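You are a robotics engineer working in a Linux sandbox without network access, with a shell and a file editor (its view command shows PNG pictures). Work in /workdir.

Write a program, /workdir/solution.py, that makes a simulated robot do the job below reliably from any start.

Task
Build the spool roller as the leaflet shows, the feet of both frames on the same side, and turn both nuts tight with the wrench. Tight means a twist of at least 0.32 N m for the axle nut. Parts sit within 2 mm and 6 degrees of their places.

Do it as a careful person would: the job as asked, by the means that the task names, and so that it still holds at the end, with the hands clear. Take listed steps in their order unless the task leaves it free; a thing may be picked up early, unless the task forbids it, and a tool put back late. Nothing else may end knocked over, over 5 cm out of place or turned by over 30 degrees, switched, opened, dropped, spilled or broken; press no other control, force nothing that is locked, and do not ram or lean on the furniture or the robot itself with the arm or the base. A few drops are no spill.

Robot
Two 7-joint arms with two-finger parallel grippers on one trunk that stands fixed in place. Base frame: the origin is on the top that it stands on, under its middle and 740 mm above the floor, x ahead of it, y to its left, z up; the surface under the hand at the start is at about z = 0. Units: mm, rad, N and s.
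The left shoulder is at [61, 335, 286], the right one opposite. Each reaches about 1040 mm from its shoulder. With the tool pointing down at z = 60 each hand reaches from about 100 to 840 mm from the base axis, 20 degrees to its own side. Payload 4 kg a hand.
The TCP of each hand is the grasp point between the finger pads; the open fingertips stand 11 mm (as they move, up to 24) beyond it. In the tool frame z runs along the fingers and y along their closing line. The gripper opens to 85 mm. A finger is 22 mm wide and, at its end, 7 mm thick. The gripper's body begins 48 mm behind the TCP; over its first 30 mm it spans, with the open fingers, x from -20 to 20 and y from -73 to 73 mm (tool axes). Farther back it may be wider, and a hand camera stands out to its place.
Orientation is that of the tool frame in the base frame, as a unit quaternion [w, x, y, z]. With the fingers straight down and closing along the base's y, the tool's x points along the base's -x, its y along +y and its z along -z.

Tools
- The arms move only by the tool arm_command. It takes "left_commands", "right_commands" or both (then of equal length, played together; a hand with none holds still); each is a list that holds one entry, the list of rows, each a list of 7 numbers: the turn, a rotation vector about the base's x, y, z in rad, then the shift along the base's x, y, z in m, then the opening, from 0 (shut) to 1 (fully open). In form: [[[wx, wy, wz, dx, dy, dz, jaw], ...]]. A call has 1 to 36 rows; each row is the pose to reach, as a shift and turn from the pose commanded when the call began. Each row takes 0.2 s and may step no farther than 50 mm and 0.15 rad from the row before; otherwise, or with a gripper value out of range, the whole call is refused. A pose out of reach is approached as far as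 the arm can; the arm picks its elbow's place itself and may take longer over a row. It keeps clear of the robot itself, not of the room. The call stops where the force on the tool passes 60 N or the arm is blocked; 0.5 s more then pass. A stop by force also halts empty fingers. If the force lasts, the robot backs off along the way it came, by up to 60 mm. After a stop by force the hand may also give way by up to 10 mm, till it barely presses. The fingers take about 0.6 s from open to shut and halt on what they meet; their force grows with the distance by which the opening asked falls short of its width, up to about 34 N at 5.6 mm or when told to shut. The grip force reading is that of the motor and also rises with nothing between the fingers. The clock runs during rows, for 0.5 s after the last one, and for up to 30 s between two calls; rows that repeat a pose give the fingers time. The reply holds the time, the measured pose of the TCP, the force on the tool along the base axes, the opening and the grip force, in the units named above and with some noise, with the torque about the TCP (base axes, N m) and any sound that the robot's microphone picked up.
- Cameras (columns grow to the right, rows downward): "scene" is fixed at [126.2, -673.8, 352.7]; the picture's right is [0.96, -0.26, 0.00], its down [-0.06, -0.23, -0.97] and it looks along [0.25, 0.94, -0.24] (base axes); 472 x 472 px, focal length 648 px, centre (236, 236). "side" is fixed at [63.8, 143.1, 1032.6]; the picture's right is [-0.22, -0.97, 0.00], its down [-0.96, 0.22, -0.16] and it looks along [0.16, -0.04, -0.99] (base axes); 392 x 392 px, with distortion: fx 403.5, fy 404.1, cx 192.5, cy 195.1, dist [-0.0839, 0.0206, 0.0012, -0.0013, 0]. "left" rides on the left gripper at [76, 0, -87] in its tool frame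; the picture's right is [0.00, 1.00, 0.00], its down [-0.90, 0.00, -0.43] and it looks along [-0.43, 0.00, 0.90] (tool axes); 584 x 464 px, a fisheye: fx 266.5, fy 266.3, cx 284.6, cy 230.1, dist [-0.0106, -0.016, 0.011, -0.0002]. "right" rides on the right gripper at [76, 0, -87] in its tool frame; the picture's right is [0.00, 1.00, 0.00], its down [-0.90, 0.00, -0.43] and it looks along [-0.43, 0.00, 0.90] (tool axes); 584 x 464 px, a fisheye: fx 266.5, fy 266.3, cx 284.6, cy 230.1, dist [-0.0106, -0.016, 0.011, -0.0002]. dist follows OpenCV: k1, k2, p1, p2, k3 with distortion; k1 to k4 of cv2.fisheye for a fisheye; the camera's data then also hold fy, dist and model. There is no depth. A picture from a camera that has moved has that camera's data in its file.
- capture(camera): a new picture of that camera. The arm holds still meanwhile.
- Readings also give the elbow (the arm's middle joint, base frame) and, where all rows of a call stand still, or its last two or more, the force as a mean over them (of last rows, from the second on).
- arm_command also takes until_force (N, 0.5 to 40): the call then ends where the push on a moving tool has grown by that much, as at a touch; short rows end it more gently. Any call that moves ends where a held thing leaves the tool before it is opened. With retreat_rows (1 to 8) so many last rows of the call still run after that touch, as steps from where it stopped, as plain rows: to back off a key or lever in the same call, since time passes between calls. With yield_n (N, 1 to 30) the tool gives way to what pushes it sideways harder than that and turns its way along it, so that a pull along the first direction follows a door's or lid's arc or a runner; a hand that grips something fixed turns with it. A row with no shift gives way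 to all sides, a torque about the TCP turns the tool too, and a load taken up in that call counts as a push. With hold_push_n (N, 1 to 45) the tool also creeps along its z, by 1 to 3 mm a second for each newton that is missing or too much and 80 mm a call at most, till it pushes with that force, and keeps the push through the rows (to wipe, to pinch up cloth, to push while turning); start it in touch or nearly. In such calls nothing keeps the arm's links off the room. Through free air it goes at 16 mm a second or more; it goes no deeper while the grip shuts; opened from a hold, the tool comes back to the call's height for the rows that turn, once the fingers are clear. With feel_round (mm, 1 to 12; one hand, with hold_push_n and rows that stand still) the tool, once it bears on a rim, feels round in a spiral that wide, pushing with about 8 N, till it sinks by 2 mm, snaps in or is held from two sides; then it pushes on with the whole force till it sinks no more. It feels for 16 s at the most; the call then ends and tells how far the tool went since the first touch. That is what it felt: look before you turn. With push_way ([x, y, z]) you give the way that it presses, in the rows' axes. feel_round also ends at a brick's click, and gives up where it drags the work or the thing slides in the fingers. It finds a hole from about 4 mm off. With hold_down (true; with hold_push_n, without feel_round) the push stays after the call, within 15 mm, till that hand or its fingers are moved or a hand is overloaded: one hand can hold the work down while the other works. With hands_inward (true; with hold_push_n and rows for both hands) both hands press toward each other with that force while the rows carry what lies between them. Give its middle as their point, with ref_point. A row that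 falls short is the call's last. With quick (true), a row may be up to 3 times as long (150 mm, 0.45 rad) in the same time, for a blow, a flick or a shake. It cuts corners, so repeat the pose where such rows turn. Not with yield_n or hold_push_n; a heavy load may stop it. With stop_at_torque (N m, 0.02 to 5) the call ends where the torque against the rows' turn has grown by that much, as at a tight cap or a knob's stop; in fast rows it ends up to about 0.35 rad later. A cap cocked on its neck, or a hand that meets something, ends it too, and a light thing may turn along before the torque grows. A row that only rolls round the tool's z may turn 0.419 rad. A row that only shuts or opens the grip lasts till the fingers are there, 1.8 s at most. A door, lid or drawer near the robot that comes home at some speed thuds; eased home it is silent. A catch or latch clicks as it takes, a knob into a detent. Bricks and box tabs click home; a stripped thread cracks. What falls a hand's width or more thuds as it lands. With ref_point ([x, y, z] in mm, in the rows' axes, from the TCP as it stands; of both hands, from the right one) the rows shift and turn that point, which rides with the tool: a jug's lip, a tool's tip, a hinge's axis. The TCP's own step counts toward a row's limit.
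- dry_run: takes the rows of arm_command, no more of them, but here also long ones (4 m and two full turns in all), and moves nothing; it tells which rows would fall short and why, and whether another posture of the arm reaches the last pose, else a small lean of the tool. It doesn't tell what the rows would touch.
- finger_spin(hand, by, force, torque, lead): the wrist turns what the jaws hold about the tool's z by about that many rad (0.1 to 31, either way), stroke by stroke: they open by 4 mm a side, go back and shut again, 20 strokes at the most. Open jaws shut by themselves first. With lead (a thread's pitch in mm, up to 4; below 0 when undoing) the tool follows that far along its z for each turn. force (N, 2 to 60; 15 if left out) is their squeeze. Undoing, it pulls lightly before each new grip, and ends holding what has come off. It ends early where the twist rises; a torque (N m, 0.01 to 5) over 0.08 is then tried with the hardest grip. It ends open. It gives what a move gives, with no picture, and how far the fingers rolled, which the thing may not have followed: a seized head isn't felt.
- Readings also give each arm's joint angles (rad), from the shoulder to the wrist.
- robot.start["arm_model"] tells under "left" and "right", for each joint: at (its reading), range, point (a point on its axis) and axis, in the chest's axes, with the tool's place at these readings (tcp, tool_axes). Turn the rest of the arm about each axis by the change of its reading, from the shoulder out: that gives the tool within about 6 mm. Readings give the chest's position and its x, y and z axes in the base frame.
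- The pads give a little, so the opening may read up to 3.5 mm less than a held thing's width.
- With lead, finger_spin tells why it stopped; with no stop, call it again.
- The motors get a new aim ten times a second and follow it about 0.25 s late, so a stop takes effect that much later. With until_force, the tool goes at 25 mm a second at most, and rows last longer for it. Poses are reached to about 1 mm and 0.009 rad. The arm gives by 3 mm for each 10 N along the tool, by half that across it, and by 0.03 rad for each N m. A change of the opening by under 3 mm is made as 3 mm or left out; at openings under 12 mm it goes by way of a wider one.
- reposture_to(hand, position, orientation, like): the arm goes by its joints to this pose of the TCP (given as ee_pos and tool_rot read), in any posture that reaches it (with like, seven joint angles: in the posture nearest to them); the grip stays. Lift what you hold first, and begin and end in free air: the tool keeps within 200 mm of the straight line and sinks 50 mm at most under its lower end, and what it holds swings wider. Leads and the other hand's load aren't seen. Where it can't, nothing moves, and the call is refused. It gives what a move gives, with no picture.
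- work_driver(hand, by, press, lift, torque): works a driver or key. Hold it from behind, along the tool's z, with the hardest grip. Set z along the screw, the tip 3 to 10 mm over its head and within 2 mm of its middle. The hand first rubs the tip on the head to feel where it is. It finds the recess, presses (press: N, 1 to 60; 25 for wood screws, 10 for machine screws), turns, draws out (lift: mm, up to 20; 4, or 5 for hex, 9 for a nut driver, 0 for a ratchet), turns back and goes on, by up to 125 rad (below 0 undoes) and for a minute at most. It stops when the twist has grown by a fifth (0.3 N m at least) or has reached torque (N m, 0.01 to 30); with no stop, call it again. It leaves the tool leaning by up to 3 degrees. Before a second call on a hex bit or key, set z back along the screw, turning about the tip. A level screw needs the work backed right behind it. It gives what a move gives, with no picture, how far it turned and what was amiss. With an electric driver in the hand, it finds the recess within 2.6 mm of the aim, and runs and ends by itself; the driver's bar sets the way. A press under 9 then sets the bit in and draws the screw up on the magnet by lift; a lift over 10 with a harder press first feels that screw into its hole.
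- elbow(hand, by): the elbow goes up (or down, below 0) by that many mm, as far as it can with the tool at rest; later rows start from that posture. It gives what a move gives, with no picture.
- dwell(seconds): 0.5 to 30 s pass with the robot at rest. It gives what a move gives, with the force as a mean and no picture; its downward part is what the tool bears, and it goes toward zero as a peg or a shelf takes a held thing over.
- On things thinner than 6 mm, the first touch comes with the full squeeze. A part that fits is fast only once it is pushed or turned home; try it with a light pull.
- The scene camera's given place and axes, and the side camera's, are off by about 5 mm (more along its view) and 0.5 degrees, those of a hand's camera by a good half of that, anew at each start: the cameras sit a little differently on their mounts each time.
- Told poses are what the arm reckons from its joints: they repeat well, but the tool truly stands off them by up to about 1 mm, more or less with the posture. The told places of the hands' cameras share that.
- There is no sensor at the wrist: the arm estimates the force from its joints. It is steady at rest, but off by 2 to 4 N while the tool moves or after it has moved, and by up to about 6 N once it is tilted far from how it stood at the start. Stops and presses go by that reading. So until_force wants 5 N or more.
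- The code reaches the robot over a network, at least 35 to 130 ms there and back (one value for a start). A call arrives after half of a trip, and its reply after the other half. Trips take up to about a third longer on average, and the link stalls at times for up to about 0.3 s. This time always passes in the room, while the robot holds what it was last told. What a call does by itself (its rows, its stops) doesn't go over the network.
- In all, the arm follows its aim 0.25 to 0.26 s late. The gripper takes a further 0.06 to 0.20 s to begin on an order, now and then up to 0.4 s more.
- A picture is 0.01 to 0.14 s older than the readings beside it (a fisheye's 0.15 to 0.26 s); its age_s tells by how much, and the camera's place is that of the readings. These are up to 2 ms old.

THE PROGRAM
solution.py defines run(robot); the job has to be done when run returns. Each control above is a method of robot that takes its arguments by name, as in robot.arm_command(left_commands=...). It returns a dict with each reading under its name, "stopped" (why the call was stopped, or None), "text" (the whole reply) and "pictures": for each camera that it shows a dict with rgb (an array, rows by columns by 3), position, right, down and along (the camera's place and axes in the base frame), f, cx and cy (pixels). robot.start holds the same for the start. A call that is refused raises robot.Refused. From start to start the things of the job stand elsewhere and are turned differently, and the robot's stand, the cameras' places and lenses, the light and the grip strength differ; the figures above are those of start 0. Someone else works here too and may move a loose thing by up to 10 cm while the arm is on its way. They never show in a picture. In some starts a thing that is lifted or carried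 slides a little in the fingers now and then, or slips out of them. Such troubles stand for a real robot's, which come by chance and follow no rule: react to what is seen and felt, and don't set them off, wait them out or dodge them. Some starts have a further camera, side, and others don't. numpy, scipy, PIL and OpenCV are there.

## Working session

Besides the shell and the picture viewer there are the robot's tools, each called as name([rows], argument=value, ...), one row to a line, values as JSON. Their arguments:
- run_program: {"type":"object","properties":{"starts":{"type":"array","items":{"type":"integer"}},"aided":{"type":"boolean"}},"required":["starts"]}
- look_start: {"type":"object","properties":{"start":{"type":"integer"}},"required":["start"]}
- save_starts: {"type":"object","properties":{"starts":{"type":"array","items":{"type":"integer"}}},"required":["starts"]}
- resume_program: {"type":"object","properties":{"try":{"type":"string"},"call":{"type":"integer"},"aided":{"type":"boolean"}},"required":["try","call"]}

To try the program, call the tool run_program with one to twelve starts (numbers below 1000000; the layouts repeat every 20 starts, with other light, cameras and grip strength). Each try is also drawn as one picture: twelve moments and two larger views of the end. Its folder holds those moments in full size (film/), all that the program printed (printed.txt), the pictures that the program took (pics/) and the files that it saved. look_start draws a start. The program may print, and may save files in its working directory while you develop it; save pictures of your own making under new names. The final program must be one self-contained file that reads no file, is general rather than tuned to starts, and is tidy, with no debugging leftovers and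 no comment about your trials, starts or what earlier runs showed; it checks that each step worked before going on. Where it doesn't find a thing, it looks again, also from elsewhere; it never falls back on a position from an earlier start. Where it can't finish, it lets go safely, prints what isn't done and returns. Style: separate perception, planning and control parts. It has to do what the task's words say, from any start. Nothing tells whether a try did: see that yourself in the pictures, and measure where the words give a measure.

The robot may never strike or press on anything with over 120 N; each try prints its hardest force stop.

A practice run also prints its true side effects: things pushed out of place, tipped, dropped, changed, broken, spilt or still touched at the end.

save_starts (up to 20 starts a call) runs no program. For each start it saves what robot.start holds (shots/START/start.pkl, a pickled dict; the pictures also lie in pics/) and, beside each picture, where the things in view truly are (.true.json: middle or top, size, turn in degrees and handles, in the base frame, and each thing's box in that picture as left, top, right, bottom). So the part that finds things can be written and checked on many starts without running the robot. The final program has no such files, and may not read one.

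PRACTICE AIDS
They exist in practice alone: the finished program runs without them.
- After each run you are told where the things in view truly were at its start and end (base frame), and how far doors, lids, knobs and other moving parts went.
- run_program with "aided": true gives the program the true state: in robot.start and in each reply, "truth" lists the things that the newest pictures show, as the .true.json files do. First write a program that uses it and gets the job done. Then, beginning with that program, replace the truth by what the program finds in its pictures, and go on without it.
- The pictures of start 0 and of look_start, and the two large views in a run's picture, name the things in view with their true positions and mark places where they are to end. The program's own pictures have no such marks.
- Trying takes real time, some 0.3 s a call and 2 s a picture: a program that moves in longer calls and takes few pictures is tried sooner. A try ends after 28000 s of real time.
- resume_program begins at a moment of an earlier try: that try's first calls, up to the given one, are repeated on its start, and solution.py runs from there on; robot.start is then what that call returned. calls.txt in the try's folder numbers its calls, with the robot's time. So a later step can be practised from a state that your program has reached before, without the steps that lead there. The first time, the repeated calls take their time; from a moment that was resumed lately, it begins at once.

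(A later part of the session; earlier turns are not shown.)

```bash
cd /workdir && cat src/c_planning.py
```

```text
# ======================================================================================
# Planning
# ======================================================================================

TRAVEL_FLOOR = AXLE_TIP + 14        # between two places the hand and its load stay above this
LOOK_FLOOR = 96.0                   # the fingertips' height for a look at a part: above a standing roller
LOWEST_OVER_AXLE = AXLE_TIP - 42    # the TCP's height at which an axle between the fingers nears the palm
ROW_SHIFT, ROW_TURN = 45.0, 0.13
YAWS = np.arange(24) * 15 * DEG
LEANS = np.array([0, 8, -8, 16, -16, 24, -24]) * DEG
PAD_OFFSETS = (0, 4, -4, 7, -7)
CAMERA_PLACE = np.array([76.0, 0.0, -87.0])


@dataclass(eq=False)
class Pose:
    """A pose of the tool: fingers down and turned by yaw. A tilt leans the hand toward that yaw, camera on top."""
    place: np.ndarray
    yaw: float
    tilt: float = 0.0

    @cached_property
    def axes(self):
        return turn_z(self.yaw) @ turn_y(self.tilt) @ np.diag([-1.0, 1.0, -1.0])

    @staticmethod
    def putting(local, point, yaw, tilt=0.0):
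        """The pose that brings a point of the tool frame to a point of the base frame."""
        return Pose(point - Pose(point, yaw, tilt).axes @ local, yaw, tilt)

    def to_world(self, points):
        return np.asarray(points, float) @ self.axes.T + self.place

    def lowest(self, points):
        return self.to_world(points)[:, 2].min()

    def shifted(self, by):
        return replace(self, place=self.place + by)

    def at(self, z):
        return replace(self, place=at_height(self.place, z))

    def turned(self, angle, pivot):
        return Pose(pivot + turn_z(angle) @ (self.place - pivot), self.yaw + angle, self.tilt)


def line(start, goal, step=ROW_SHIFT):
    """Poses, one for each row, on the straight way to the goal."""
    shift, spin, lean = goal.place - start.place, wrap(goal.yaw - start.yaw), goal.tilt - start.tilt
    count = int(max(np.linalg.norm(shift) / step, np.hypot(spin, lean) / ROW_TURN)) + 1
    return [Pose(start.place + s * shift, start.yaw + s * spin, start.tilt + s * lean)
            for s in np.arange(1, count + 1) / count]


class Limb:
    """What one arm can reach with its elbow up."""

    # Least and greatest value, and the distance from them at which the strain begins.
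    LIMITS = np.array([(262, 722, 45),                  # from the shoulder to the wrist
                       (0.25, 1.9, 0.2),                # the wrist's bend
                       (-2.6, 2.6, 0.6),                # the forearm's twist
                       (20 * DEG, 340 * DEG, 0.2),      # the hand's roll
                       (240, np.inf, 20),               # from the shoulder to the wrist, seen from above
                       (55, np.inf, 50)])               # how far the wrist is ahead of the shoulder

    def __init__(self, model, chest):
        shoulder, elbow, wrist = np.array(model["point"])[[1, 3, 5]]
        self.shoulder = shoulder + chest
        self.upper, self.fore, self.hand = np.linalg.norm(np.diff([shoulder, elbow, wrist, model["tcp"]], axis=0), axis=1)

    def span(self, pose):
        return pose.place - self.hand * pose.axes[:, 2] - self.shoulder

    def posture(self, pose):
        span, (_, closing, fingers) = self.span(pose), pose.axes.T
        length, side = np.linalg.norm(span), unit(np.cross(UP, span))
        drop = np.arccos(np.clip((self.fore ** 2 + length ** 2 - self.upper ** 2) / (2 * self.fore * length), -1, 1))
        forearm = turn(side * drop) @ unit(span)
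        hinge = unit(np.cross(forearm, fingers))
        return np.array([length, np.arccos(np.clip(forearm @ fingers, -1, 1)),
                         np.arctan2(np.cross(side, hinge) @ forearm, side @ hinge),
                         np.arctan2(np.cross(closing, hinge) @ fingers, closing @ hinge) % (2 * np.pi),
                         np.hypot(*span[:2]), span[0]])

    def roll(self, pose):
        return self.posture(pose)[3]

    def strain(self, pose):
        """Zero well inside the limits, one at a limit and infinite beyond."""
        spare = np.min((self.posture(pose)[:, None] - self.LIMITS[:, :2]) * [1, -1], axis=1) / self.LIMITS[:, 2]
        return np.sum(np.maximum(1 - spare, 0) ** 2) if spare.min() >= 0 else np.inf

    def swing(self, start, roll, goal):
        """Poses on the way to the goal that takes the wrist round the shoulder and keeps the roll in its range."""
        ends = []
        for pose, near in ((start, roll), (goal, self.roll(goal))):
            span = self.span(pose)
            bearing = heading(span)
            ends.append([np.hypot(*span[:2]), bearing, pose.place[2], near + wrap(pose.yaw - bearing - near), pose.tilt])

        def between(share):
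            radius, bearing, z, spin, tilt = np.array([1 - share, share]) @ ends
            wrist = self.shoulder + radius * way(bearing)
            return Pose.putting([0, 0, -self.hand], wrist, bearing + spin, tilt).at(z)

        samples = [between(share) for share in np.linspace(0, 1, 9)]
        rows = max(max(np.linalg.norm(b.place - a.place) / ROW_SHIFT, np.hypot(b.yaw - a.yaw, b.tilt - a.tilt) / ROW_TURN)
                   for a, b in zip(samples, samples[1:]))
        return [between(share) for share in np.linspace(0, 1, int(8 * rows) + 2)]

    def rest(self):
        """High and out to its own side, clear of the other arm."""
        bearing = np.sign(self.shoulder[1]) * 35 * DEG
        return Pose(at_height(self.shoulder + 330 * way(bearing), 520), bearing + np.pi)


def skin(boxes, step):
    """Points all over the faces of boxes."""
    points = []
    for ranges in boxes:
        grid = np.stack(np.meshgrid(*(np.linspace(a, b, int((b - a) / step) + 2) for a, b in ranges)), axis=-1)
        outer = np.ones(grid.shape[:3], bool)
        outer[1:-1, 1:-1, 1:-1] = False
        points.append(grid[outer])
    return np.vstack(points)


@lru_cache(maxsize=64)
def hand_points(width, opening):
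    """The fingers as they sweep from one opening to the other, and the bulk behind: links, camera and wrist."""
    boxes = finger_boxes(width, opening)
    behind = [((30, 100), (-25, 25), (-125, -65)), ((-42, 42), (-42, 42), (-320, -80))]
    return skin(boxes[:4], 3), np.vstack([skin(boxes[4:], 8), skin(behind, 12)])


class Relief:
    """The height of all that stands on the table, on a grid of 1 mm round the board."""

    SIZE = 1100

    def __init__(self, scene, pillars, without=None, axle=None):
        self.origin = np.round(scene.board.place[:2]) - self.SIZE // 2
        self.points = np.dstack([np.moveaxis(np.indices((self.SIZE,) * 2), 0, 2) + self.origin, np.zeros((self.SIZE,) * 2)])
        self.heights = scene.leaflet.heights(self.points) if scene.leaflet else np.zeros((self.SIZE,) * 2)
        for body in scene.bodies(without):
            for prism in body.kind.solid:
                self.raise_to(body, prism)
        for middle, radius, height in [*pillars, *([(axle, 19, 0)] if axle is not None else [])]:
            cv2.circle(self.heights, [int(k) for k in self.cells(middle)[::-1]], radius, height, -1)
        self.widened = {}
        self.unseen = np.clip(beyond_board(scene.board, self.points) - 120, 0, 150)      # room for other things

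    def cells(self, points):
        return np.clip(np.round(points[..., :2] - self.origin).astype(int), 0, self.SIZE - 1)

    def raise_to(self, body, prism, far=1e6):
        corners = body.to_world(prism.corners)
        low, high = self.cells(corners.min(axis=0)), self.cells(corners.max(axis=0)) + 1
        window = self.heights[low[0]:high[0], low[1]:high[1]]
        eye = at_height(corners.mean(axis=0), far)
        rays = unit(self.points[low[0]:high[0], low[1]:high[1]].reshape(-1, 3) - eye)
        np.maximum(window, (far + body.entry(eye, rays, [prism]) * rays[:, 2]).reshape(window.shape), out=window)

    def lift(self, points, margin):
        """How far the points must rise to clear all that lies within a margin of them."""
        if margin not in self.widened:
            kernel = cv2.getStructuringElement(cv2.MORPH_ELLIPSE, (2 * margin + 1,) * 2)
            heights = np.maximum(self.heights, self.unseen) if margin > 4 else self.heights
            self.widened[margin] = cv2.dilate(heights.astype(np.float32), kernel)
        return np.max(self.widened[margin][tuple(self.cells(points).T)] - points[:, 2])

    def room(self, pose, width, opening, rise=0.0):
        """A cost for how narrow it is for the hand, and the pose raised by what it needs, up to rise."""
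        fingers, bulk = (pose.to_world(points) for points in hand_points(round(width), round(opening)))
        if self.lift(bulk, 6) < -3:
            for margin, cost in ((4, 0), (2, 0.4), (1, 1.5), (0, 4)):
                lift = max(self.lift(fingers, margin) + 1.3, 0)
                if lift <= rise:
                    return cost + 0.3 * lift, pose.shifted(lift * UP)
        return np.inf, pose

    def free_spots(self, radius):
        """Points of the board with at least so much level room round them, each with that room."""
        level = (abs(self.heights - BOARD_TOP) < 0.5).astype(np.uint8)
        room = cv2.distanceTransform(level, cv2.DIST_L2, 5)[::15, ::15]
        return list(zip(self.points[::15, ::15][room >= radius] + BOARD_TOP * UP, room[room >= radius]))


@dataclass
class Hold:
    """Where the fingers may take a part: a point of it that lies so deep between them, and the hand's choices."""
    point: np.ndarray
    depth: float
    width: float
    yaws: np.ndarray
    tilts: np.ndarray = field(default_factory=lambda: LEANS)
    offsets: tuple = (0,)


def holds(part):
    kind, both_ways = part.kind, np.array([0, np.pi])
    if not part.upright:
        along = heading(part.axes[:, 2]) + both_ways
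        if kind is ROLLER:
            return [Hold(part.place, 12, 32, along, np.arange(-60, 61, 6) * DEG),
                    Hold(part.place, 10, kind.height, along + np.pi / 2)]
        return [Hold(part.place, 5, kind.width, along, offsets=(*PAD_OFFSETS, 9, -9)),
                Hold(part.place, 5, kind.height, along + np.pi / 2, offsets=PAD_OFFSETS)]
    if kind is SPANNER:
        return [Hold(part.to_world([22.5, 0, 0]), 4.0, kind.width, part.yaw + both_ways)]
    if kind is SIDE_FRAME:
        return [Hold(part.to_world([0, -5, 4]), 6.5, kind.width, part.yaw + both_ways)]
    top = part.place + kind.height / 2 * UP
    if kind is ROLLER:
        return [Hold(top, 20, kind.width, YAWS)]
    return [Hold(top, 6, kind.width, part.yaw + YAWS[::4] if kind is NUT else YAWS, offsets=PAD_OFFSETS)]


def opening_for(width):
    return min(8 + 1.12 * width, 85.0)


def release_tilt(held, tilt):
    """The hand's tilt at which a part, taken at the given tilt, is best let go, and whether it will stand then."""
    sideways, along = held.axes[[0, 2], 2]
    standing = np.arctan2(-sideways, along)
    standing = wrap(standing - 40 * DEG, np.pi) + 40 * DEG
    reached = np.clip(standing, -45 * DEG, 62 * DEG)
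    low_corner = held.kind is SPACER and held.place[0] < 1       # there it nearly touches the board when let go
    tips_over = (36 if low_corner else 3) * DEG
    stands = abs(held.axes[1, 2]) < 0.5 and abs(standing - reached) < tips_over
    return (reached, True) if stands else (tilt, False)


@dataclass
class Grasp:
    arm: object
    pose: Pose
    width: float
    held: Body          # the part in the tool frame
    direct: bool        # whether it can go on to its seat from this grasp
    stands: bool        # whether it can be put down upright
    cost: float


class Planner:
    """Chooses arms, poses and ways that are in reach and clear of what the scene holds."""

    def __init__(self, scene, arms):
        self.scene, self.arms = scene, arms
        self.pillars = [(np.zeros(2), 58, 2000)] + [(arm.limb.shoulder, 52, 2000) for arm in arms]
        self.shunned = []       # poses at which something went wrong

    def relief(self, without=None, axle=None):
        return Relief(self.scene, self.pillars, without, axle)

    def effort(self, arm, pose, rise=0.0):
        """What it costs this arm to get to a pose, and from there up by so much."""
        cost = arm.limb.strain(pose) + arm.limb.strain(pose.shifted(rise * UP))
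        if np.isinf(cost):
            return cost
        cost += sum(3 for bad in self.shunned if apart(bad.place, pose.place) < 30 and abs(wrap(bad.yaw - pose.yaw)) < 0.7)
        return cost + 0.2 * abs(arm.limb.roll(pose) - arm.roll) + 1.5 * arm.resting + 1.5 * (not arm.calibrated)

    @staticmethod
    def cheapest(options, what, place=None):
        """The choice of least cost among tuples that begin with their cost."""
        cost, *choice = min(options, key=lambda option: option[0], default=(np.inf,))
        if np.isinf(cost):
            raise NoRoom(what, place)
        return choice

    def route(self, arm, goal, opening):
        """Poses from where the arm is up to a safe height, across, and down to the goal."""
        points = np.vstack([*hand_points(round(opening), round(opening)), *([arm.held.corners()] if arm.held else [])])
        relief, frame = self.relief(), self.scene.frame.place
        hubs = [Pose(frame, heading(frame - arm.limb.shoulder) + roll) for roll in (arm.roll, arm.limb.roll(goal))]
        for stops in ([arm.pose, goal], [arm.pose, *hubs, goal]):
            z = max(max(relief.lift(pose.to_world(points), 6) + 12, TRAVEL_FLOOR - pose.lowest(points))
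                    for pose in self.swings(arm, [stop.at(0) for stop in stops])[1:])
            if z < 500:
                across = self.swings(arm, [stop.at(max(z, stop.place[2])) for stop in stops])
                up = line(arm.pose, across[0]) + across[:1] if z > arm.place[2] + 3 else []
                down = across[-1:] + line(across[-1], goal, 30) if z > goal.place[2] + 3 else [goal]
                return up + across[1:] + down
        raise Trouble("found no way past the robot's own body")

    @staticmethod
    def swings(arm, stops):
        poses = [stops[0]]
        for k, stop in enumerate(stops[1:]):
            poses += arm.limb.swing(poses[-1], arm.limb.roll(poses[-1]) if k else arm.roll, stop)[1:]
        return poses

    def lookout(self, arms, eye, yaw=None):
        """An arm and a pose that bring its camera to a point, or as near to it as is in reach."""
        relief, options = self.relief(), []
        for arm, facing, nearer in itertools.product(arms, YAWS, (0, 40, -40, 80, -80, 130, -130, 200)):
            pose = Pose.putting(CAMERA_PLACE, eye - nearer * unit(at_height(eye - arm.limb.shoulder, 0)), facing)
            cost = self.effort(arm, pose) + abs(nearer) / 30 + (0 if yaw is None else 1.5 * abs(wrap(facing - yaw)))
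            if cost < np.inf:
                options.append((cost + relief.room(pose, 0, 85)[0], arm, pose))
        return self.cheapest(options, "look there")

    def over(self, grasp):
        """A pose straight above a grasp from which to look at the part."""
        fingers = hand_points(round(grasp.width), round(opening_for(grasp.width)))[0]
        return grasp.pose.shifted(max(LOOK_FLOOR - grasp.pose.lowest(fingers), 45) * UP)

    def grasps(self, part, relief):
        for hold, arm in itertools.product(holds(part), self.arms):
            for yaw, tilt in itertools.product(hold.yaws, hold.tilts):
                pad = np.array([0, 0, finger_reach(hold.width) - hold.depth])
                effort = self.effort(arm, Pose.putting(pad, hold.point, yaw, tilt), TRAVEL_FLOOR - BOARD_TOP)
                for offset in hold.offsets if effort < np.inf else ():
                    pose = Pose.putting(pad + [offset, 0, 0], hold.point, yaw, tilt)
                    narrow, pose = relief.room(pose, hold.width, opening_for(hold.width), 2.5)
                    if narrow < np.inf:
                        yield self.rate(arm, pose, hold.width, part, offset, effort + narrow)

    def grasp(self, part, seat=None):
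        """The best grasp for a part: one that takes it to its seat, else one that takes it to a better place."""
        grasps = sorted(self.grasps(part, self.relief(without=part)), key=lambda grasp: grasp.cost)
        bare = seat and self.relief(without=part, axle=seat.place)
        for grasp in grasps[:60]:
            if not (seat and grasp.direct) or min(cost for cost, _ in self.seatings(grasp, seat, bare)) < np.inf:
                return grasp
        raise NoRoom(f"take the {part.kind.name}", (seat if grasps else part).place)

    @staticmethod
    def rate(arm, pose, width, part, offset, cost):
        held = part.within(pose)
        tilt, stands = release_tilt(held, pose.tilt)
        direct = part.upright and (part.kind is not NUT or (pose.tilt == 0 and offset == 0))
        if part.kind is ROLLER and stands and not part.upright:
            cost += 3 * abs(abs(pose.tilt) - 50 * DEG)
        else:
            cost += 6 * abs(pose.tilt) + 0.12 * abs(offset + 7 * (stands and not part.upright))
        if part.kind is SPANNER:
            cost += 25 * abs(pose.tilt) + (held.place[0] < 0)       # best with the ring on the camera's side
        return Grasp(arm, pose, width, held, direct, stands, cost + (0 if direct else 5 if stands else 10))

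    def seatings(self, grasp, seat, relief):
        """Poses that have the held part on its seat, or as low over it as the palm allows, with their costs."""
        held, tilt, opening = grasp.held, grasp.pose.tilt, opening_for(grasp.width)
        fixed_yaw = seat.yaw - held.carried_by(Pose(seat.place, 0, tilt)).yaw
        for yaw in [fixed_yaw] if held.kind is SIDE_FRAME else YAWS:
            pose = Pose.putting(held.place, seat.place, yaw, tilt)
            pose = pose.at(max(pose.place[2], LOWEST_OVER_AXLE))
            cost = self.effort(grasp.arm, pose, TRAVEL_FLOOR - pose.lowest(held.corners()))
            if cost < np.inf:
                cost += relief.room(pose, grasp.width, opening, 3)[0] + self.next_step_cost(grasp, pose, seat, relief)
            yield cost, pose

    def next_step_cost(self, grasp, pose, seat, relief):
        """A nut needs a long first stroke, the spanner room to turn."""
        limb, kind = grasp.arm.limb, grasp.held.kind
        if kind is NUT:
            return abs(limb.roll(pose) - 325 * DEG)
        if kind is SPANNER:
            outline = grasp.held.to_world(np.c_[np.arange(25, 165, 4), np.zeros((35, 2))] - 2 * UP)
            swept = [pose.turned(-angle, seat.place) for angle in np.arange(-15, 121, 15) * DEG]
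            return max(np.inf if relief.lift(p.to_world(outline), 16) > 0 else limb.strain(p) for p in swept)
        return 0.0

    def seating(self, grasp, seat):
        options = self.seatings(grasp, seat, self.relief(axle=seat.place))
        return self.cheapest(options, f"bring the {grasp.held.kind.name} to its place", seat.place)[0]

    def laying_down(self, grasp):
        """A pose that has the held part just over a free spot of the board, and how the part will rest there."""
        arm, held, relief = grasp.arm, grasp.held, self.relief()
        tilt, stands = release_tilt(held, grasp.pose.tilt)
        size = np.linalg.norm(held.kind.corners[:, :2] if stands else held.kind.corners, axis=1).max()
        fingers = hand_points(round(grasp.width), round(opening_for(grasp.width)))[0]
        level = Pose(np.zeros(3), 0, tilt)
        bottom = min(level.lowest(held.corners()), level.lowest(fingers) - 1.5)
        spots = [(-min(room, size + 45) / 10 + abs(apart(spot, arm.limb.shoulder) - 480) / 150
                  + max(190 - apart(spot, self.scene.frame.place), 0) / 30 * (held.kind is ROLLER), spot)
                 for spot, room in relief.free_spots(min(size + 8, 42))]
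        options = []
        for (cost, spot), yaw in itertools.product(sorted(spots, key=lambda s: s[0])[:60], YAWS):
            pose = Pose.putting(held.place, spot, yaw, tilt).at(BOARD_TOP - bottom)
            cost += self.effort(arm, pose, TRAVEL_FLOOR - BOARD_TOP)
            if cost < np.inf and relief.lift(pose.to_world(held.corners()), 4) < 1:
                options.append((cost + relief.room(pose, grasp.width, opening_for(grasp.width), 1)[0], pose))
        options = sorted((option for option in options if option[0] < np.inf), key=lambda option: option[0])
        for _, pose in options[:150]:
            part = held.carried_by(pose)
            if stands:
                return pose, Body(held.kind, at_height(part.place, BOARD_TOP + held.kind.height / 2), turn_z(part.yaw))
            if self.can_stand_up(part, relief):
                return pose, part
        pose = self.cheapest(options, f"put the {held.kind.name} down")[0]
        return pose, held.carried_by(pose)

    def can_stand_up(self, part, relief):
        """Whether a lying part can be taken so that it stands when it is put down, even if it rolls a little."""
        rolled = (replace(part, place=part.place + aside * np.cross(UP, part.axes[:, 2])) for aside in (0, -8, 8))
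        return all(any(grasp.stands and grasp.cost < 12 for grasp in self.grasps(body, relief)) for body in rolled)

    def pushing(self, point, opening, tilt):
        """An arm and a pose in which the fingertips, astride an axle, bear on a part's top at this point."""
        relief, options = self.relief(axle=point), []
        edge = np.array([-11.0 * (tilt > 0), 0, finger_reach(opening)])
        for arm, yaw in itertools.product(self.arms, YAWS):
            pose = Pose.putting(edge, point, yaw, tilt)
            cost = self.effort(arm, pose, TRAVEL_FLOOR - point[2])
            if cost < np.inf:       # under load the arm yields along its reach: the pads should lie that way
                across = abs(np.sin(yaw - heading(point - arm.limb.shoulder)))
                options.append((cost + across + relief.room(pose, opening, opening + 12)[0], arm, pose))
        return self.cheapest(options, "push the part down", point)
```

```bash
cd /workdir && cat dev/z_dev.py dev/y1.py dev/lg.sh dev/rl.py dev/mock.py
```

```text
# ---- development hooks
import os, sys, pickle, time, traceback
np.set_printoptions(precision=2, suppress=True, linewidth=250)
START = int(os.getcwd().split('start')[-1].split('_')[0]) if 'start' in os.getcwd() else 0
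DEV = dict(t=0, job=None, truth=[], looks=[], line=[], recov=0, calls=0)
LOG = open('log.txt', 'w', buffering=1)
def log(*a): print('%6.1f' % DEV['t'], *a, file=LOG)
def brief(s): DEV['line'].append(s); log('##', s)
def chain():
    f, out = sys._getframe(2), []
    while f and len(out) < 4:
        n = f.f_code.co_name
        if n not in ('follow', 'move', 'play', 'w', '<listcomp>') and not n.startswith('_'): out.append(n)
        f = f.f_back
    return '<'.join(out)
class Abort(Exception): pass
T0 = time.time(); WALL = 75 * 60
_read = Arm.read
def _r(self, reply):
    DEV['t'] = reply.get('t', 0); DEV['calls'] += 1; _read(self, reply); p = self.pose
    extra = [l for l in reply.get('text', '').split('\n') if l and not l.startswith(('t:', 'left_', 'right_', 'chest', 'stopped', 'truth'))]
    log(self.side[0], chain(), self.place, 'y%.1f t%.1f r%.0f' % (p.yaw / DEG, p.tilt / DEG, self.roll / DEG), 'F', self.force, 'T', self.torque, 'w', self.width, (self.stopped or '')[:90], extra or '', 'W%.0f' % (time.time() - T0))
    if time.time() - T0 > WALL: raise Abort()
Arm.read = _r
def snap(b): return b and (b.kind.name, b.place.copy(), b.axes.copy(), b.score)
def _look(self):
    self.read(self.robot.dwell(seconds=0.5)); r = self.robot.capture(camera=self.side); pic = r['pictures'][self.side]
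    tr = r.get('truth') or []; DEV['truth'] = tr['things'] if isinstance(tr, dict) else tr; sc = DEV['job'].scene
    DEV['looks'].append(dict(side=self.side, t=DEV['t'], why=chain(), tcp=self.place, w=self.width, pic={k: v for k, v in pic.items() if k != 'rgb'}, mount=dict(self.mount.__dict__),
        frame=snap(sc.frame), board=snap(sc.board), loose=[snap(b) for b in sc.loose], mounted=[snap(b) for b in sc.mounted], held=snap(self.held), truth=DEV['truth'], leaflet=sc.leaflet and sc.leaflet.__dict__))
    pickle.dump(DEV['looks'], open('looks.pkl', 'wb')); log('look', len(DEV['looks']) - 1)
    return View(pic, self.place, self.width, self.mount)
Arm.look = _look
TN = {'spacer': 'axle spacer', 'roller': 'flanged roller', 'bearing': 'skate bearing', 'nut': 'axle nut', 'side frame': 'side frame', 'spanner': 'spanner', 'axle frame': 'axle frame'}
def vs(b):
    c = b.to_world([76 if b.kind is SPANNER else 0, -9 if b.kind in (SIDE_FRAME, AXLE_FRAME) else 0, 52 * (b.kind is AXLE_FRAME)])
    T = [t for t in DEV['truth'] if t['name'] == TN[b.kind.name]]
    t = min(T, key=lambda t: np.linalg.norm(c - t['centre']), default=None)
    return f'{b.kind.name} {b.place} {"up" if b.upright else "lying"} s{b.score:.2f}' + (f' truth-est {t["centre"] - c} tilt {t["tilt"]}' if t else '')
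def wrapm(cls, name, after):
    f = getattr(cls, name)
    def w(self, *a, **k):
        r = f(self, *a, **k); after(self, r, *a); return r
    setattr(cls, name, w)
wrapm(Scene, 'look_again', lambda s, r, p, v: log('look_again', r and vs(r), r and 'moved %.1f' % apart(r.place, p.place)) or ((r is None or apart(r.place, p.place) > 6) and brief('MOVED(%s)' % (r and round(apart(r.place, p.place))))))
wrapm(Scene, 'refit_frame', lambda s, r, *a: log('refit', r, vs(s.frame), 'yaw %.2f' % (s.frame.yaw / DEG)) or (r or brief('NOFRAME')))
wrapm(Scene, 'in_hand', lambda s, r, h, v: log('in_hand', h.place, '->', r.place, vs(r.carried_by(v.hand[0]))) or (np.linalg.norm(r.place - h.place) > 1.5 and brief('HAND%.1f' % np.linalg.norm(r.place - h.place))))
wrapm(Scene, 'height_over', lambda s, r, seat, v: log('height', vs(replace(seat.carried_by(s.frame)))) or brief('h-' if r is None else 'h%.1f' % r))
wrapm(Job, 'survey', lambda s, r: [log('part', vs(b)) for b in s.scene.loose] and log(s.scene.leaflet) or brief('found%d%s' % (len(s.scene.loose), '' if s.scene.leaflet else ' NOLEAFLET')))
wrapm(Job, 'calibrate', lambda s, r, v: log('mount', s.arm.mount.place, turn_vector(s.arm.mount.told_axes.T @ s.arm.mount.axes) / DEG))
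wrapm(Job, 'find_axle', lambda s, r, g, e: apart(r.place, g.place) > 0.1 and brief('PROBE%.1f' % apart(r.place, g.place)))
wrapm(Job, 'push', lambda s, r, *a: log('push ended', r) or (abs(r) > 2 and brief('PUSH%.1f' % r)))
_pick = Job.pick
def _p(self, part, g):
    brief(f'|{g.arm.side[0]}{part.kind.name[:4]}{"" if g.direct else "*"}' + (f'/{g.pose.tilt / DEG:.0f}' if g.pose.tilt else '')); log('grasp', g.pose, g.held.place, g.cost); _pick(self, part, g)
Job.pick = _p
_recover = Job.recover
def _rec(self, trouble):
    brief(f'[{trouble}]'); DEV['recov'] += 1
    if DEV['recov'] > MAX_RECOV: raise Abort()
    _recover(self, trouble)
Job.recover = _rec
_init = Job.__init__
def _i(self, robot): DEV['job'] = self; _init(self, robot)
Job.__init__ = _i
MAX_RECOV = 5
_run, _print = run, print
def print(*a, **k): _print(*a, **k) if k else log('PRINT', *a) or (a[0].startswith('Trying') or brief(a[0][:70]))
def run(robot):
    t0 = time.time()
    try: _run(robot)
    except Abort: brief('ABORT')
    except Exception: brief(traceback.format_exc()[-700:])
    _print(' '.join(DEV['line']), 't=%.0f wall=%.0f' % (DEV['t'], time.time() - t0))
# experiment: nut and spanner variants
def _turn_tight(self, pivot):
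    arm = self.arm; free = arm.twist_about(pivot); out = []; y0 = arm.pose.yaw
    limit = 2.2 if self.tight and START % 2 else 0.7
    for _ in range(70):
        arm.play([(-0.04 * UP, np.zeros(3))] * 2, ref_point=[float(v) for v in pivot - arm.place])
        out.append('%.2f:%.2f' % (wrap(y0 - arm.pose.yaw), arm.twist_about(pivot) - free)); log('twist', out[-1], arm.twist_about(pivot))
        if arm.twist_about(pivot) - free > limit or wrap(y0 - arm.pose.yaw) > 2.0: break
    brief('twist ' + out[-1])
    arm.play([(0.06 * UP, np.zeros(3))], ref_point=[float(v) for v in pivot - arm.place])
Job.turn_tight = _turn_tight
_spin = Arm.spin
def _s(self, angle, step=ROLL_ROW, **o):
    if o:
        slow = DEV.get('turned', 0) > 27 and START % 3
        o = dict(stop_at_torque=(0.1, 0.07, 0.12)[START % 3]); step = 0.14 if slow else step
        if slow: angle = min(angle, 35.9 * 0.14)
    try: r = _spin(self, angle, step, **o)
    except self.robot.Refused as e:
        brief('REFUSED ' + str(e)[:150]); r = _spin(self, np.clip(angle, -3, 3), 0.14, **o)
    if o:
        DEV['turned'] = DEV.get('turned', 0) + r; log('turned', DEV['turned'])
        if self.stopped: brief('snug%.1f' % DEV['turned']); DEV['turned'] = 0
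    return r
Arm.spin = _s
#!/bin/bash
# lg.sh run_start from to
sed -E 's/\["(right|left) joints allow[^"]*"\]//; s/<mount|<build|<run//g; s/ +/ /g; s/\[ /[/g; s/ \]/]/g' /workdir/runs/$1/log.txt | awk -v a=$2 -v b=$3 '$1>=a && $1<=b' | cut -c1-${4:-200}
"""reload looks of a real run"""
from ds import *
S=globals(); src(S,'a-e')
KINDS={k.name:k for k in (AXLE_FRAME,SIDE_FRAME,SPACER,ROLLER,BEARING,NUT,SPANNER,BOARD)}
def body(s): return s and Body(KINDS[s[0]],s[1].copy(),s[2].copy(),s[3])
class Run:
    def __init__(s,name):
        s.d='/workdir/runs/'+name; s.L=pickle.load(open(s.d+'/looks.pkl','rb')); s.st=int(name.split('start')[1])
        fs=sorted(glob.glob(s.d+'/pics/*.png')); s.fs=[f for f in fs if not os.path.basename(f).startswith('000_')]
    def view(s,k):
        l=s.L[k]; m=Mount.__new__(Mount); m.__dict__.update(l['mount'])
        return View(dict(l['pic'],rgb=cv2.imread(s.fs[k])[...,::-1].copy()),l['tcp'],l['w'],m)
    def scene(s,k):
        l=s.L[k]; sc=Scene(); sc.frame,sc.board=body(l['frame']),body(l['board']); sc.loose=[body(b) for b in l['loose']]; sc.mounted=[body(b) for b in l['mounted']]
        sc.leaflet=l['leaflet'] and Slope(**l['leaflet']); return sc
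    def held(s,k): return body(s.L[k]['held'])
    def planner(s,k):
        st=pickle.load(open(f'/workdir/shots/{s.st%20}/start.pkl','rb'))
        class R: start=st
        arms=[Arm(R,h) for h in('right','left')]
        for a in arms: a.calibrated=True; a.roll=np.pi; a.resting=a.side!=s.L[k]['side']
        return Planner(s.scene(k),arms)
    def truth(s,k,name): return [t for t in s.L[k]['truth'] if name in t['name']]
"""kinematic mock with flat rendering, for logic tests"""
from ds import *
import time,traceback
S=globals(); src(S,'a-e')
KN={'axle spacer':SPACER,'flanged roller':ROLLER}
COL={'board':(205,170,120),'axle frame':(60,190,180),'side frame':(60,90,220),'spacer':(225,205,50),'roller':(240,130,30),'bearing':(140,140,145),'nut':(150,150,158),'spanner':(150,150,158)}
def layout(s,rng):
    th={}
    for f in glob.glob(f'/workdir/shots/{s}/pics/*.true.json'):
        for t in json.load(open(f))['things']: th[(t['name'],tuple(t.get('centre',[0])))]=t
    if s<12 and os.path.exists(f'/workdir/runs/008_start{100+s}/truth.pkl'):
        for t in views008(S,100+s)[2]:
            if not any(k[0]==t['name'] and apart(k[1],t['centre'])<5 for k in th): th[(t['name'],tuple(t['centre']))]=t
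    T=list(th.values()); af=[t for t in T if t['name']=='axle frame'][0]; yaw=af['yaw']*DEG
    c=np.array(af['centre'])+turn_z(yaw)@[0,9,0]; sc=Scene()
    sc.board=Body(BOARD,at_height(c,7),turn_z(yaw)); sc.frame=Body(AXLE_FRAME,at_height(c,18),turn_z(yaw))
    for k in (BEARING,NUT,SIDE_FRAME,SPANNER): sc.loose+=[sc.holder(k,h) for h in k.holders]
    for t in T:
        if t['name'] in KN:
            k=KN[t['name']]; p=np.array(t['centre']); A=np.eye(3)
            if abs(t['tilt']-90)<45:
                A=turn_z((t['yaw']+(90 if k is SPACER else 0))*DEG)@turn_y(t['tilt']*DEG)
                if k is SPACER: p[2]=6.5 if p[2]<10 else 20.5
            sc.loose.append(Body(k,p,A))
    while len(sc.parts(SPACER))<4: sc.loose.append(Body(SPACER,at_height(sc.board.to_world([-307,88,0]),4),np.eye(3)))
    lf=[t for t in T if 'leaflet' in t['name']]
    if lf: a=lf[0]['yaw']*DEG; back=way(a+np.pi/2); sc.leaflet=Slope(at_height(lf[0]['centre'],0)-back*(96.5-0),back,1.73,210)
    else: back=way(yaw+np.pi/2); sc.leaflet=Slope(at_height(c,0)+150*back,back,1.73,210)
    for r in sc.parts(ROLLER):
        if not r.upright:
            d=max((r.corners()-sc.leaflet.foot)@back-r.corners()[:,2]/1.73)
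            if d>0: sc.leaflet.foot=sc.leaflet.foot+back*d
    return sc
class Mock:
    class Refused(Exception): pass
    def __init__(s,n,seed=0,chaos=0):
        s.rng=np.random.default_rng(seed); s.sc=layout(n,s.rng); st=pickle.load(open(f'/workdir/shots/{n}/start.pkl','rb')); s.chaos=chaos
        s.t=0; s.calls=0; s.pics=0; s.H={}; s.on={0:[],1:[]}; s.tight={}; s.warned=set(); s.turned={}
        for h in('left','right'):
            R=Rotation.from_quat(np.roll(st[h+'_tool_rot'],-1)).as_matrix()
            s.H[h]=dict(p=np.array(st[h+'_ee_pos']),R=R,w=85.,held=None,limb=Limb(st['arm_model'][h],st['chest position']),tq=0.)
        s.pic={h:dict(st['pictures'][h]) for h in s.H}; s.start=dict(st); s.start.update(s.reply()); s.start['pictures']={h:s.shot(h,False) for h in s.H}
    def pose(s,h): d=s.H[h]; return Pose(d['p'],heading(d['R'][:,1])-np.pi/2,np.arctan2(d['R'][2,0],-d['R'][2,2]))
    def reply(s,stopped=None):
        r={'stopped':stopped,'t':round(s.t,1),'text':''}
        for h,d in s.H.items():
            j=(d['limb'].roll(s.pose(h))-np.pi)*(1 if h=='right' else -1)
            r.update({h+'_ee_pos':d['p']+s.rng.normal(0,.1,3),h+'_tool_rot':np.roll(Rotation.from_matrix(d['R']).as_quat(),1).round(3),h+'_gripper_width':d['w'],h+'_wrist_force':[0,0,0],h+'_wrist_torque':[0,0,d['tq']],h+'_joint angles':[0]*6+[j],h+'_finger_force':0})
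        return r
    def warn(s,m):
        if m[:14] not in s.warned: print('   !!',m,'t',round(s.t))
        s.warned.add(m[:14])
    def axle(s,p):
        for i,x in enumerate(AXLE_X):
            if apart(s.sc.frame.to_world([x,0,0]),p)<1.6: return i
    def stack(s,i,b):
        L=[o for o in s.on[i] if o is not b]; n=len(L); return STEPS[n][1]
    def rest_z(s,b):
        if b.kind is SIDE_FRAME and s.axle(b.to_world([50,0,0])) is not None: return 112
        i=s.axle(b.place)
        if b.kind is SPANNER and i is not None: return 120.5
        if i is not None and b.kind is NUT: return 127.25-1.25*s.turned.get(i,0)/6.283
        if i is not None: return s.stack(i,b)
        if b.kind is SPANNER and apart(b.place,s.sc.holder(SPANNER,SPANNER.holders[0]).place)<3: return 28
        if any(apart(s.sc.frame.to_world([x,0,0]),b.place)<9 for x in AXLE_X) and b.place[2]>120: return 126+b.kind.height/2
        if any(apart(s.sc.holder(b.kind,h).place,b.place)<2 for h in b.kind.holders): return b.kind.holders[0][2]
        return b.place[2]-b.corners()[:,2].min()+floor_under(s.sc.board,b.place)
    def drop(s,b,far=0):
        if far:
            R=Relief(s.sc,[],without=b); sp=[p for p,r in R.free_spots(20 if b.kind in(SPACER,NUT,BEARING) else 42) if apart(p,b.place)<far]
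            if not sp: return
            b.place=at_height(sp[s.rng.integers(len(sp))],50)
        if abs(b.axes[2,2])>0.75: b.axes=turn_z(b.yaw)
        i=s.axle(b.place); ax=[0,1] if b.kind is SIDE_FRAME and s.rest_z(b)==112 else [] if i is None or b.kind is SPANNER else [i]
        for k in ax:
            if b not in s.on[k]: s.on[k].append(b)
        if ax and b.kind is not SIDE_FRAME: b.place=at_height(s.sc.frame.to_world([AXLE_X[i],0,0]),b.place[2])
        b.place=at_height(b.place,max(b.place[2],125) if ax and b.kind is BEARING else s.rest_z(b))
    def arm_command(s,until_force=None,stop_at_torque=None,ref_point=None,**k):
        (key,(rows,)),=k.items(); h=key.split('_')[0]; d=s.H[h]; s.calls+=1; s.t+=.6
        if not 1<=len(rows)<=36: raise s.Refused('rows')
        p0,R0=d['p'].copy(),d['R'].copy(); last=np.zeros(6); ref=np.zeros(3) if ref_point is None else np.array(ref_point)
        for r in rows:
            r=np.array(r); dw=turn_vector(turn(r[:3])@turn(last[:3]).T); ds=np.linalg.norm(r[3:6]-last[3:6])*1000
            roll=np.linalg.norm(np.cross(unit(dw),d['R'][:,2]))<.02 and ds<.01
            if ds>50 or np.linalg.norm(dw)>(.419 if roll else .15) or not 0<=r[6]<=1: raise s.Refused(f'step {ds} {dw}')
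            last=r[:6]; s.t+=max(.2,ds/25 if until_force else 0); rho=d['limb'].roll(s.pose(h)); zb=d['p'][2]
            d['p']=p0+ref+r[3:6]*1000-turn(r[:3])@ref; d['R']=turn(r[:3])@R0; P=s.pose(h); q=d['limb'].posture(P)
            if not(245<q[0]<733) or not 10*DEG<q[3]<350*DEG or abs(q[3]-rho)>1: s.warn(f'reach {h} {q} {P}')
            w=r[6]*85; b=d['held']
            if b and w>d['w']: d['held']=None; s.drop(b[0]); b=None
            if not b and w<d['w']:
                for o in s.sc.loose:
                    c=(o.corners()-P.place)@P.axes; m=(abs(c[:,0])<11)&(c[:,2]<finger_reach(20))&(c[:,2]>-12)
                    l=(o.place-P.place)@P.axes
                    ok=abs(l[1])<8 and abs(l[0])<(30 if o.kind is SPANNER else 11) and c[:,2].min()<finger_reach(20)-2 and c[:,2].max()>0 and not(o.kind is not NUT and any(o in v for v in s.on.values()))
                    if ok:
                        ww={SPANNER:11.5,SIDE_FRAME:18}.get(o.kind,32 if o.kind is ROLLER and not o.upright and np.ptp(c[:,1])<45 else np.ptp(c[:,1]))
                        if w<ww: b=d['held']=(o,o.within(P)); b[1].place[1]=np.round(l[1]/5)*5*(o.kind is SIDE_FRAME); d['w']=ww; break
            if not b: d['w']=w
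            stop=None
            if b:
                o=b[0]; n=b[1].carried_by(P); o.place,o.axes=n.place,n.axes; i=s.axle(o.place)
                if o.kind is NUT and i is not None and o.place[2]<128:
                    s.turned[i]=s.turned.get(i,0)-dw[2]
                    if s.turned[i]>38: s.turned[i]=38; stop='torque'
                if o.kind is SPANNER and i is not None and o.place[2]<123:
                    s.tight[i]=max(s.tight.get(i,0),d['tq']); d['tq']=max(d['tq']-dw[2],0)
                else: d['tq']=0
                z=s.rest_z(o)
                if o.place[2]<z-.01 and d['p'][2]<zb-.01:
                    if until_force: d['p'][2]+=z-o.place[2]; o.place[2]=z; stop='force'
                    elif o.place[2]<z-3: s.warn(f'unguarded {o.kind.name}')
                if s.chaos and o.place[2]>140 and s.rng.random()<s.chaos*.01 and o.kind not in(SIDE_FRAME,SPANNER):
                    print('   ~ slip',o.kind.name); d['held']=None; d['w']=0; s.drop(o,130); return s.reply('slipped')
            else:
                e=P.to_world([-11*(P.tilt>.1),0,finger_reach(d['w'])]); i=s.axle(e)
                if i is not None and d['w']<12 and s.on[i]:
                    o=s.on[i][-1]; low=126 if d['w']<8 else s.stack(i,o)+o.kind.height/2
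                    if e[2]<low:
                        d['p'][2]+=low-e[2]; e[2]=low; stop='force'
                        if not until_force: s.warn('unguarded push')
                    o.place[2]=min(o.place[2],e[2]-o.kind.height/2)
            if P.place[2]<300:
                f,u=(s.pose(h).to_world(x[::3]) for x in hand_points(round(d['w']),round(d['w']))); pts=np.vstack([f,u])
                if (s.sc.leaflet.heights(pts,265)>pts[:,2]).any(): s.warn('hits leaflet/table')
                for o in s.sc.bodies():
                    if b and o is b[0] or (o.kind is not BOARD and apart(o.place,P.place)>250): continue
                    l=o.to_local(pts[pts[:,2]<127])
                    for pr in o.kind.solid:
                        if len(l) and (np.max(l@pr.normals.T-pr.offsets,axis=1)<-.7).any(): s.warn(f'hits {o.kind.name} {P}')
            if stop: return s.reply(stop)
        if s.chaos and not d['held'] and 110<d['p'][2]<130 and s.rng.random()<.05*s.chaos:
            o=min(s.sc.loose,key=lambda o:apart(o.place,d['p']))
            if not any(o in v for v in s.on.values()) and o.kind not in(SIDE_FRAME,SPANNER): print('   ~ moved',o.kind.name); s.drop(o,100)
        return s.reply()
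    def dwell(s,seconds): s.t+=seconds+.1; s.calls+=1; return s.reply()
    def shot(s,h,draw=True):
        d=s.H[h]; A=np.array([[0,1,0],[-.9033,0,-.429],[-.429,0,.9033]])@d['R'].T
        pic=dict(s.pic[h],position=d['p']+d['R']@CAMERA_PLACE,right=A[0],down=A[1],along=A[2])
        if not draw: return pic
        v=View(pic,d['p'],d['w'],Mount(pic,d['p'],d['R'])); im=np.full((464*2,584*2,3),(150,155,160),np.uint8); jobs=[]
        def add(b,pr,col,bias=0):
            o=pr.outline; n=np.maximum((np.linalg.norm(np.roll(o,-1,0)-o,axis=1)/15).astype(int),1)
            o=np.vstack([a+(c-a)*np.arange(k)[:,None]/k for a,c,k in zip(o,np.roll(o,-1,0),n)])
            W=b.to_world(np.vstack([np.c_[o,o[:,0]*0+z] for z in(pr.low,pr.high)]))
            if (unit(W-v.eye)@v.axes[2]).max()>.3: jobs.append((W[:,2].max()+bias-100*(pr is PLANK),W,col))
        for b in s.sc.bodies():
            for pr in b.kind.solid if b.kind is not SPANNER else b.kind.seen:
                if pr in AXLES:
                    for z in range(4,108,4): add(b,disc(4,z,z+4,pr.outline[:,0].mean()),(130,130,135),-.1)
                elif b.kind is ROLLER and pr.high-pr.low>50:
                    add(b,pr,(225,120,28))
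                else: add(b,pr,(60,60,60) if pr in NEST or pr in FIXTURES else COL[b.kind.name],-3*(pr in NEST))
            if b.kind is BEARING: add(b,b.kind.seen[0],(150,45,50),.01); add(b,b.kind.holes[0],(140,140,145),.02)
            if b.kind is SPANNER: add(b,b.kind.holes[0],COL['board'],.02)
            if b.kind is SPACER and b.upright: add(b,disc(4.2,4,4),(110,95,30),.02)
        for pr in v.hand[0].kind.solid[:6]: add(v.hand[0],pr,(30,30,30),-17 if pr.high>15 else 0)
        for _,W,col in sorted(jobs,key=lambda j:j[0]):
            cv2.fillConvexPoly(im,cv2.convexHull(np.round((v.project(W)*2+.5)*16).astype(np.int32)),col,cv2.LINE_8,4)
        pic['rgb']=cv2.resize(im,(584,464),interpolation=cv2.INTER_AREA); return pic
    def capture(s,camera): s.pics+=1; s.last=s.shot(camera); return {'pictures':{camera:s.last}}
if __name__=='__main__':
    chaos=float(os.environ.get('CHAOS',0))
    for n in [int(a) for a in sys.argv[1:]]:
        m=Mock(n%20,n,chaos); find_leaflet=lambda v,b:replace(m.sc.leaflet,half_width=255); t0=time.time(); print('== layout',n,flush=True)
        _pick=Job.pick; log=[]
        def pick(self,part,g): log.append(f'{g.arm.side[0]}:{part.kind.name[:4]}{"" if g.direct else "*"}'+(f'/{g.pose.tilt/DEG:.0f}' if g.pose.tilt else '')); _pick(self,part,g)
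        Job.pick=pick
        if 'hooked' not in S:
            hooked=1; _g=Planner.grasp; _h=Scene.height_over; _i=Scene.in_hand
            def g_(self,part,seat=None):
                try: return _g(self,part,seat)
                except Trouble: print('   fail',part.kind.name,part.place,part.axes[:,2],min(m.sc.parts(part.kind),key=lambda o:apart(o.place,part.place)).place); raise
            def h_(self,seat,view): h=_h(self,seat,view); log.append('h-' if h is None else 'h%.1f'%h); return h
            def i_(self,held,view):
                r=_i(self,held,view); t=[d['held'][1] for d in m.H.values() if d['held']][0]; log.append('i%.1f>%.1f'%(np.linalg.norm((held.place-t.place)[:2]),np.linalg.norm((r.place-t.place)[:2]))); return r
            Planner.grasp=g_; Scene.height_over=h_; Scene.in_hand=i_
        try: run(m)
        except SystemExit: pass
        except Exception: traceback.print_exc()
        Job.pick=_pick
        if hasattr(m,'last'): cv2.imwrite('/workdir/pics/mock.png',m.last['rgb'][...,::-1])
        print('  ',' '.join(log)); print('   t %.0f calls %d pics %d cpu %.0f'%(m.t,m.calls,m.pics,time.time()-t0),[[round(b.place[2]) for b in v] for v in m.on.values()],m.tight,flush=True)
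```

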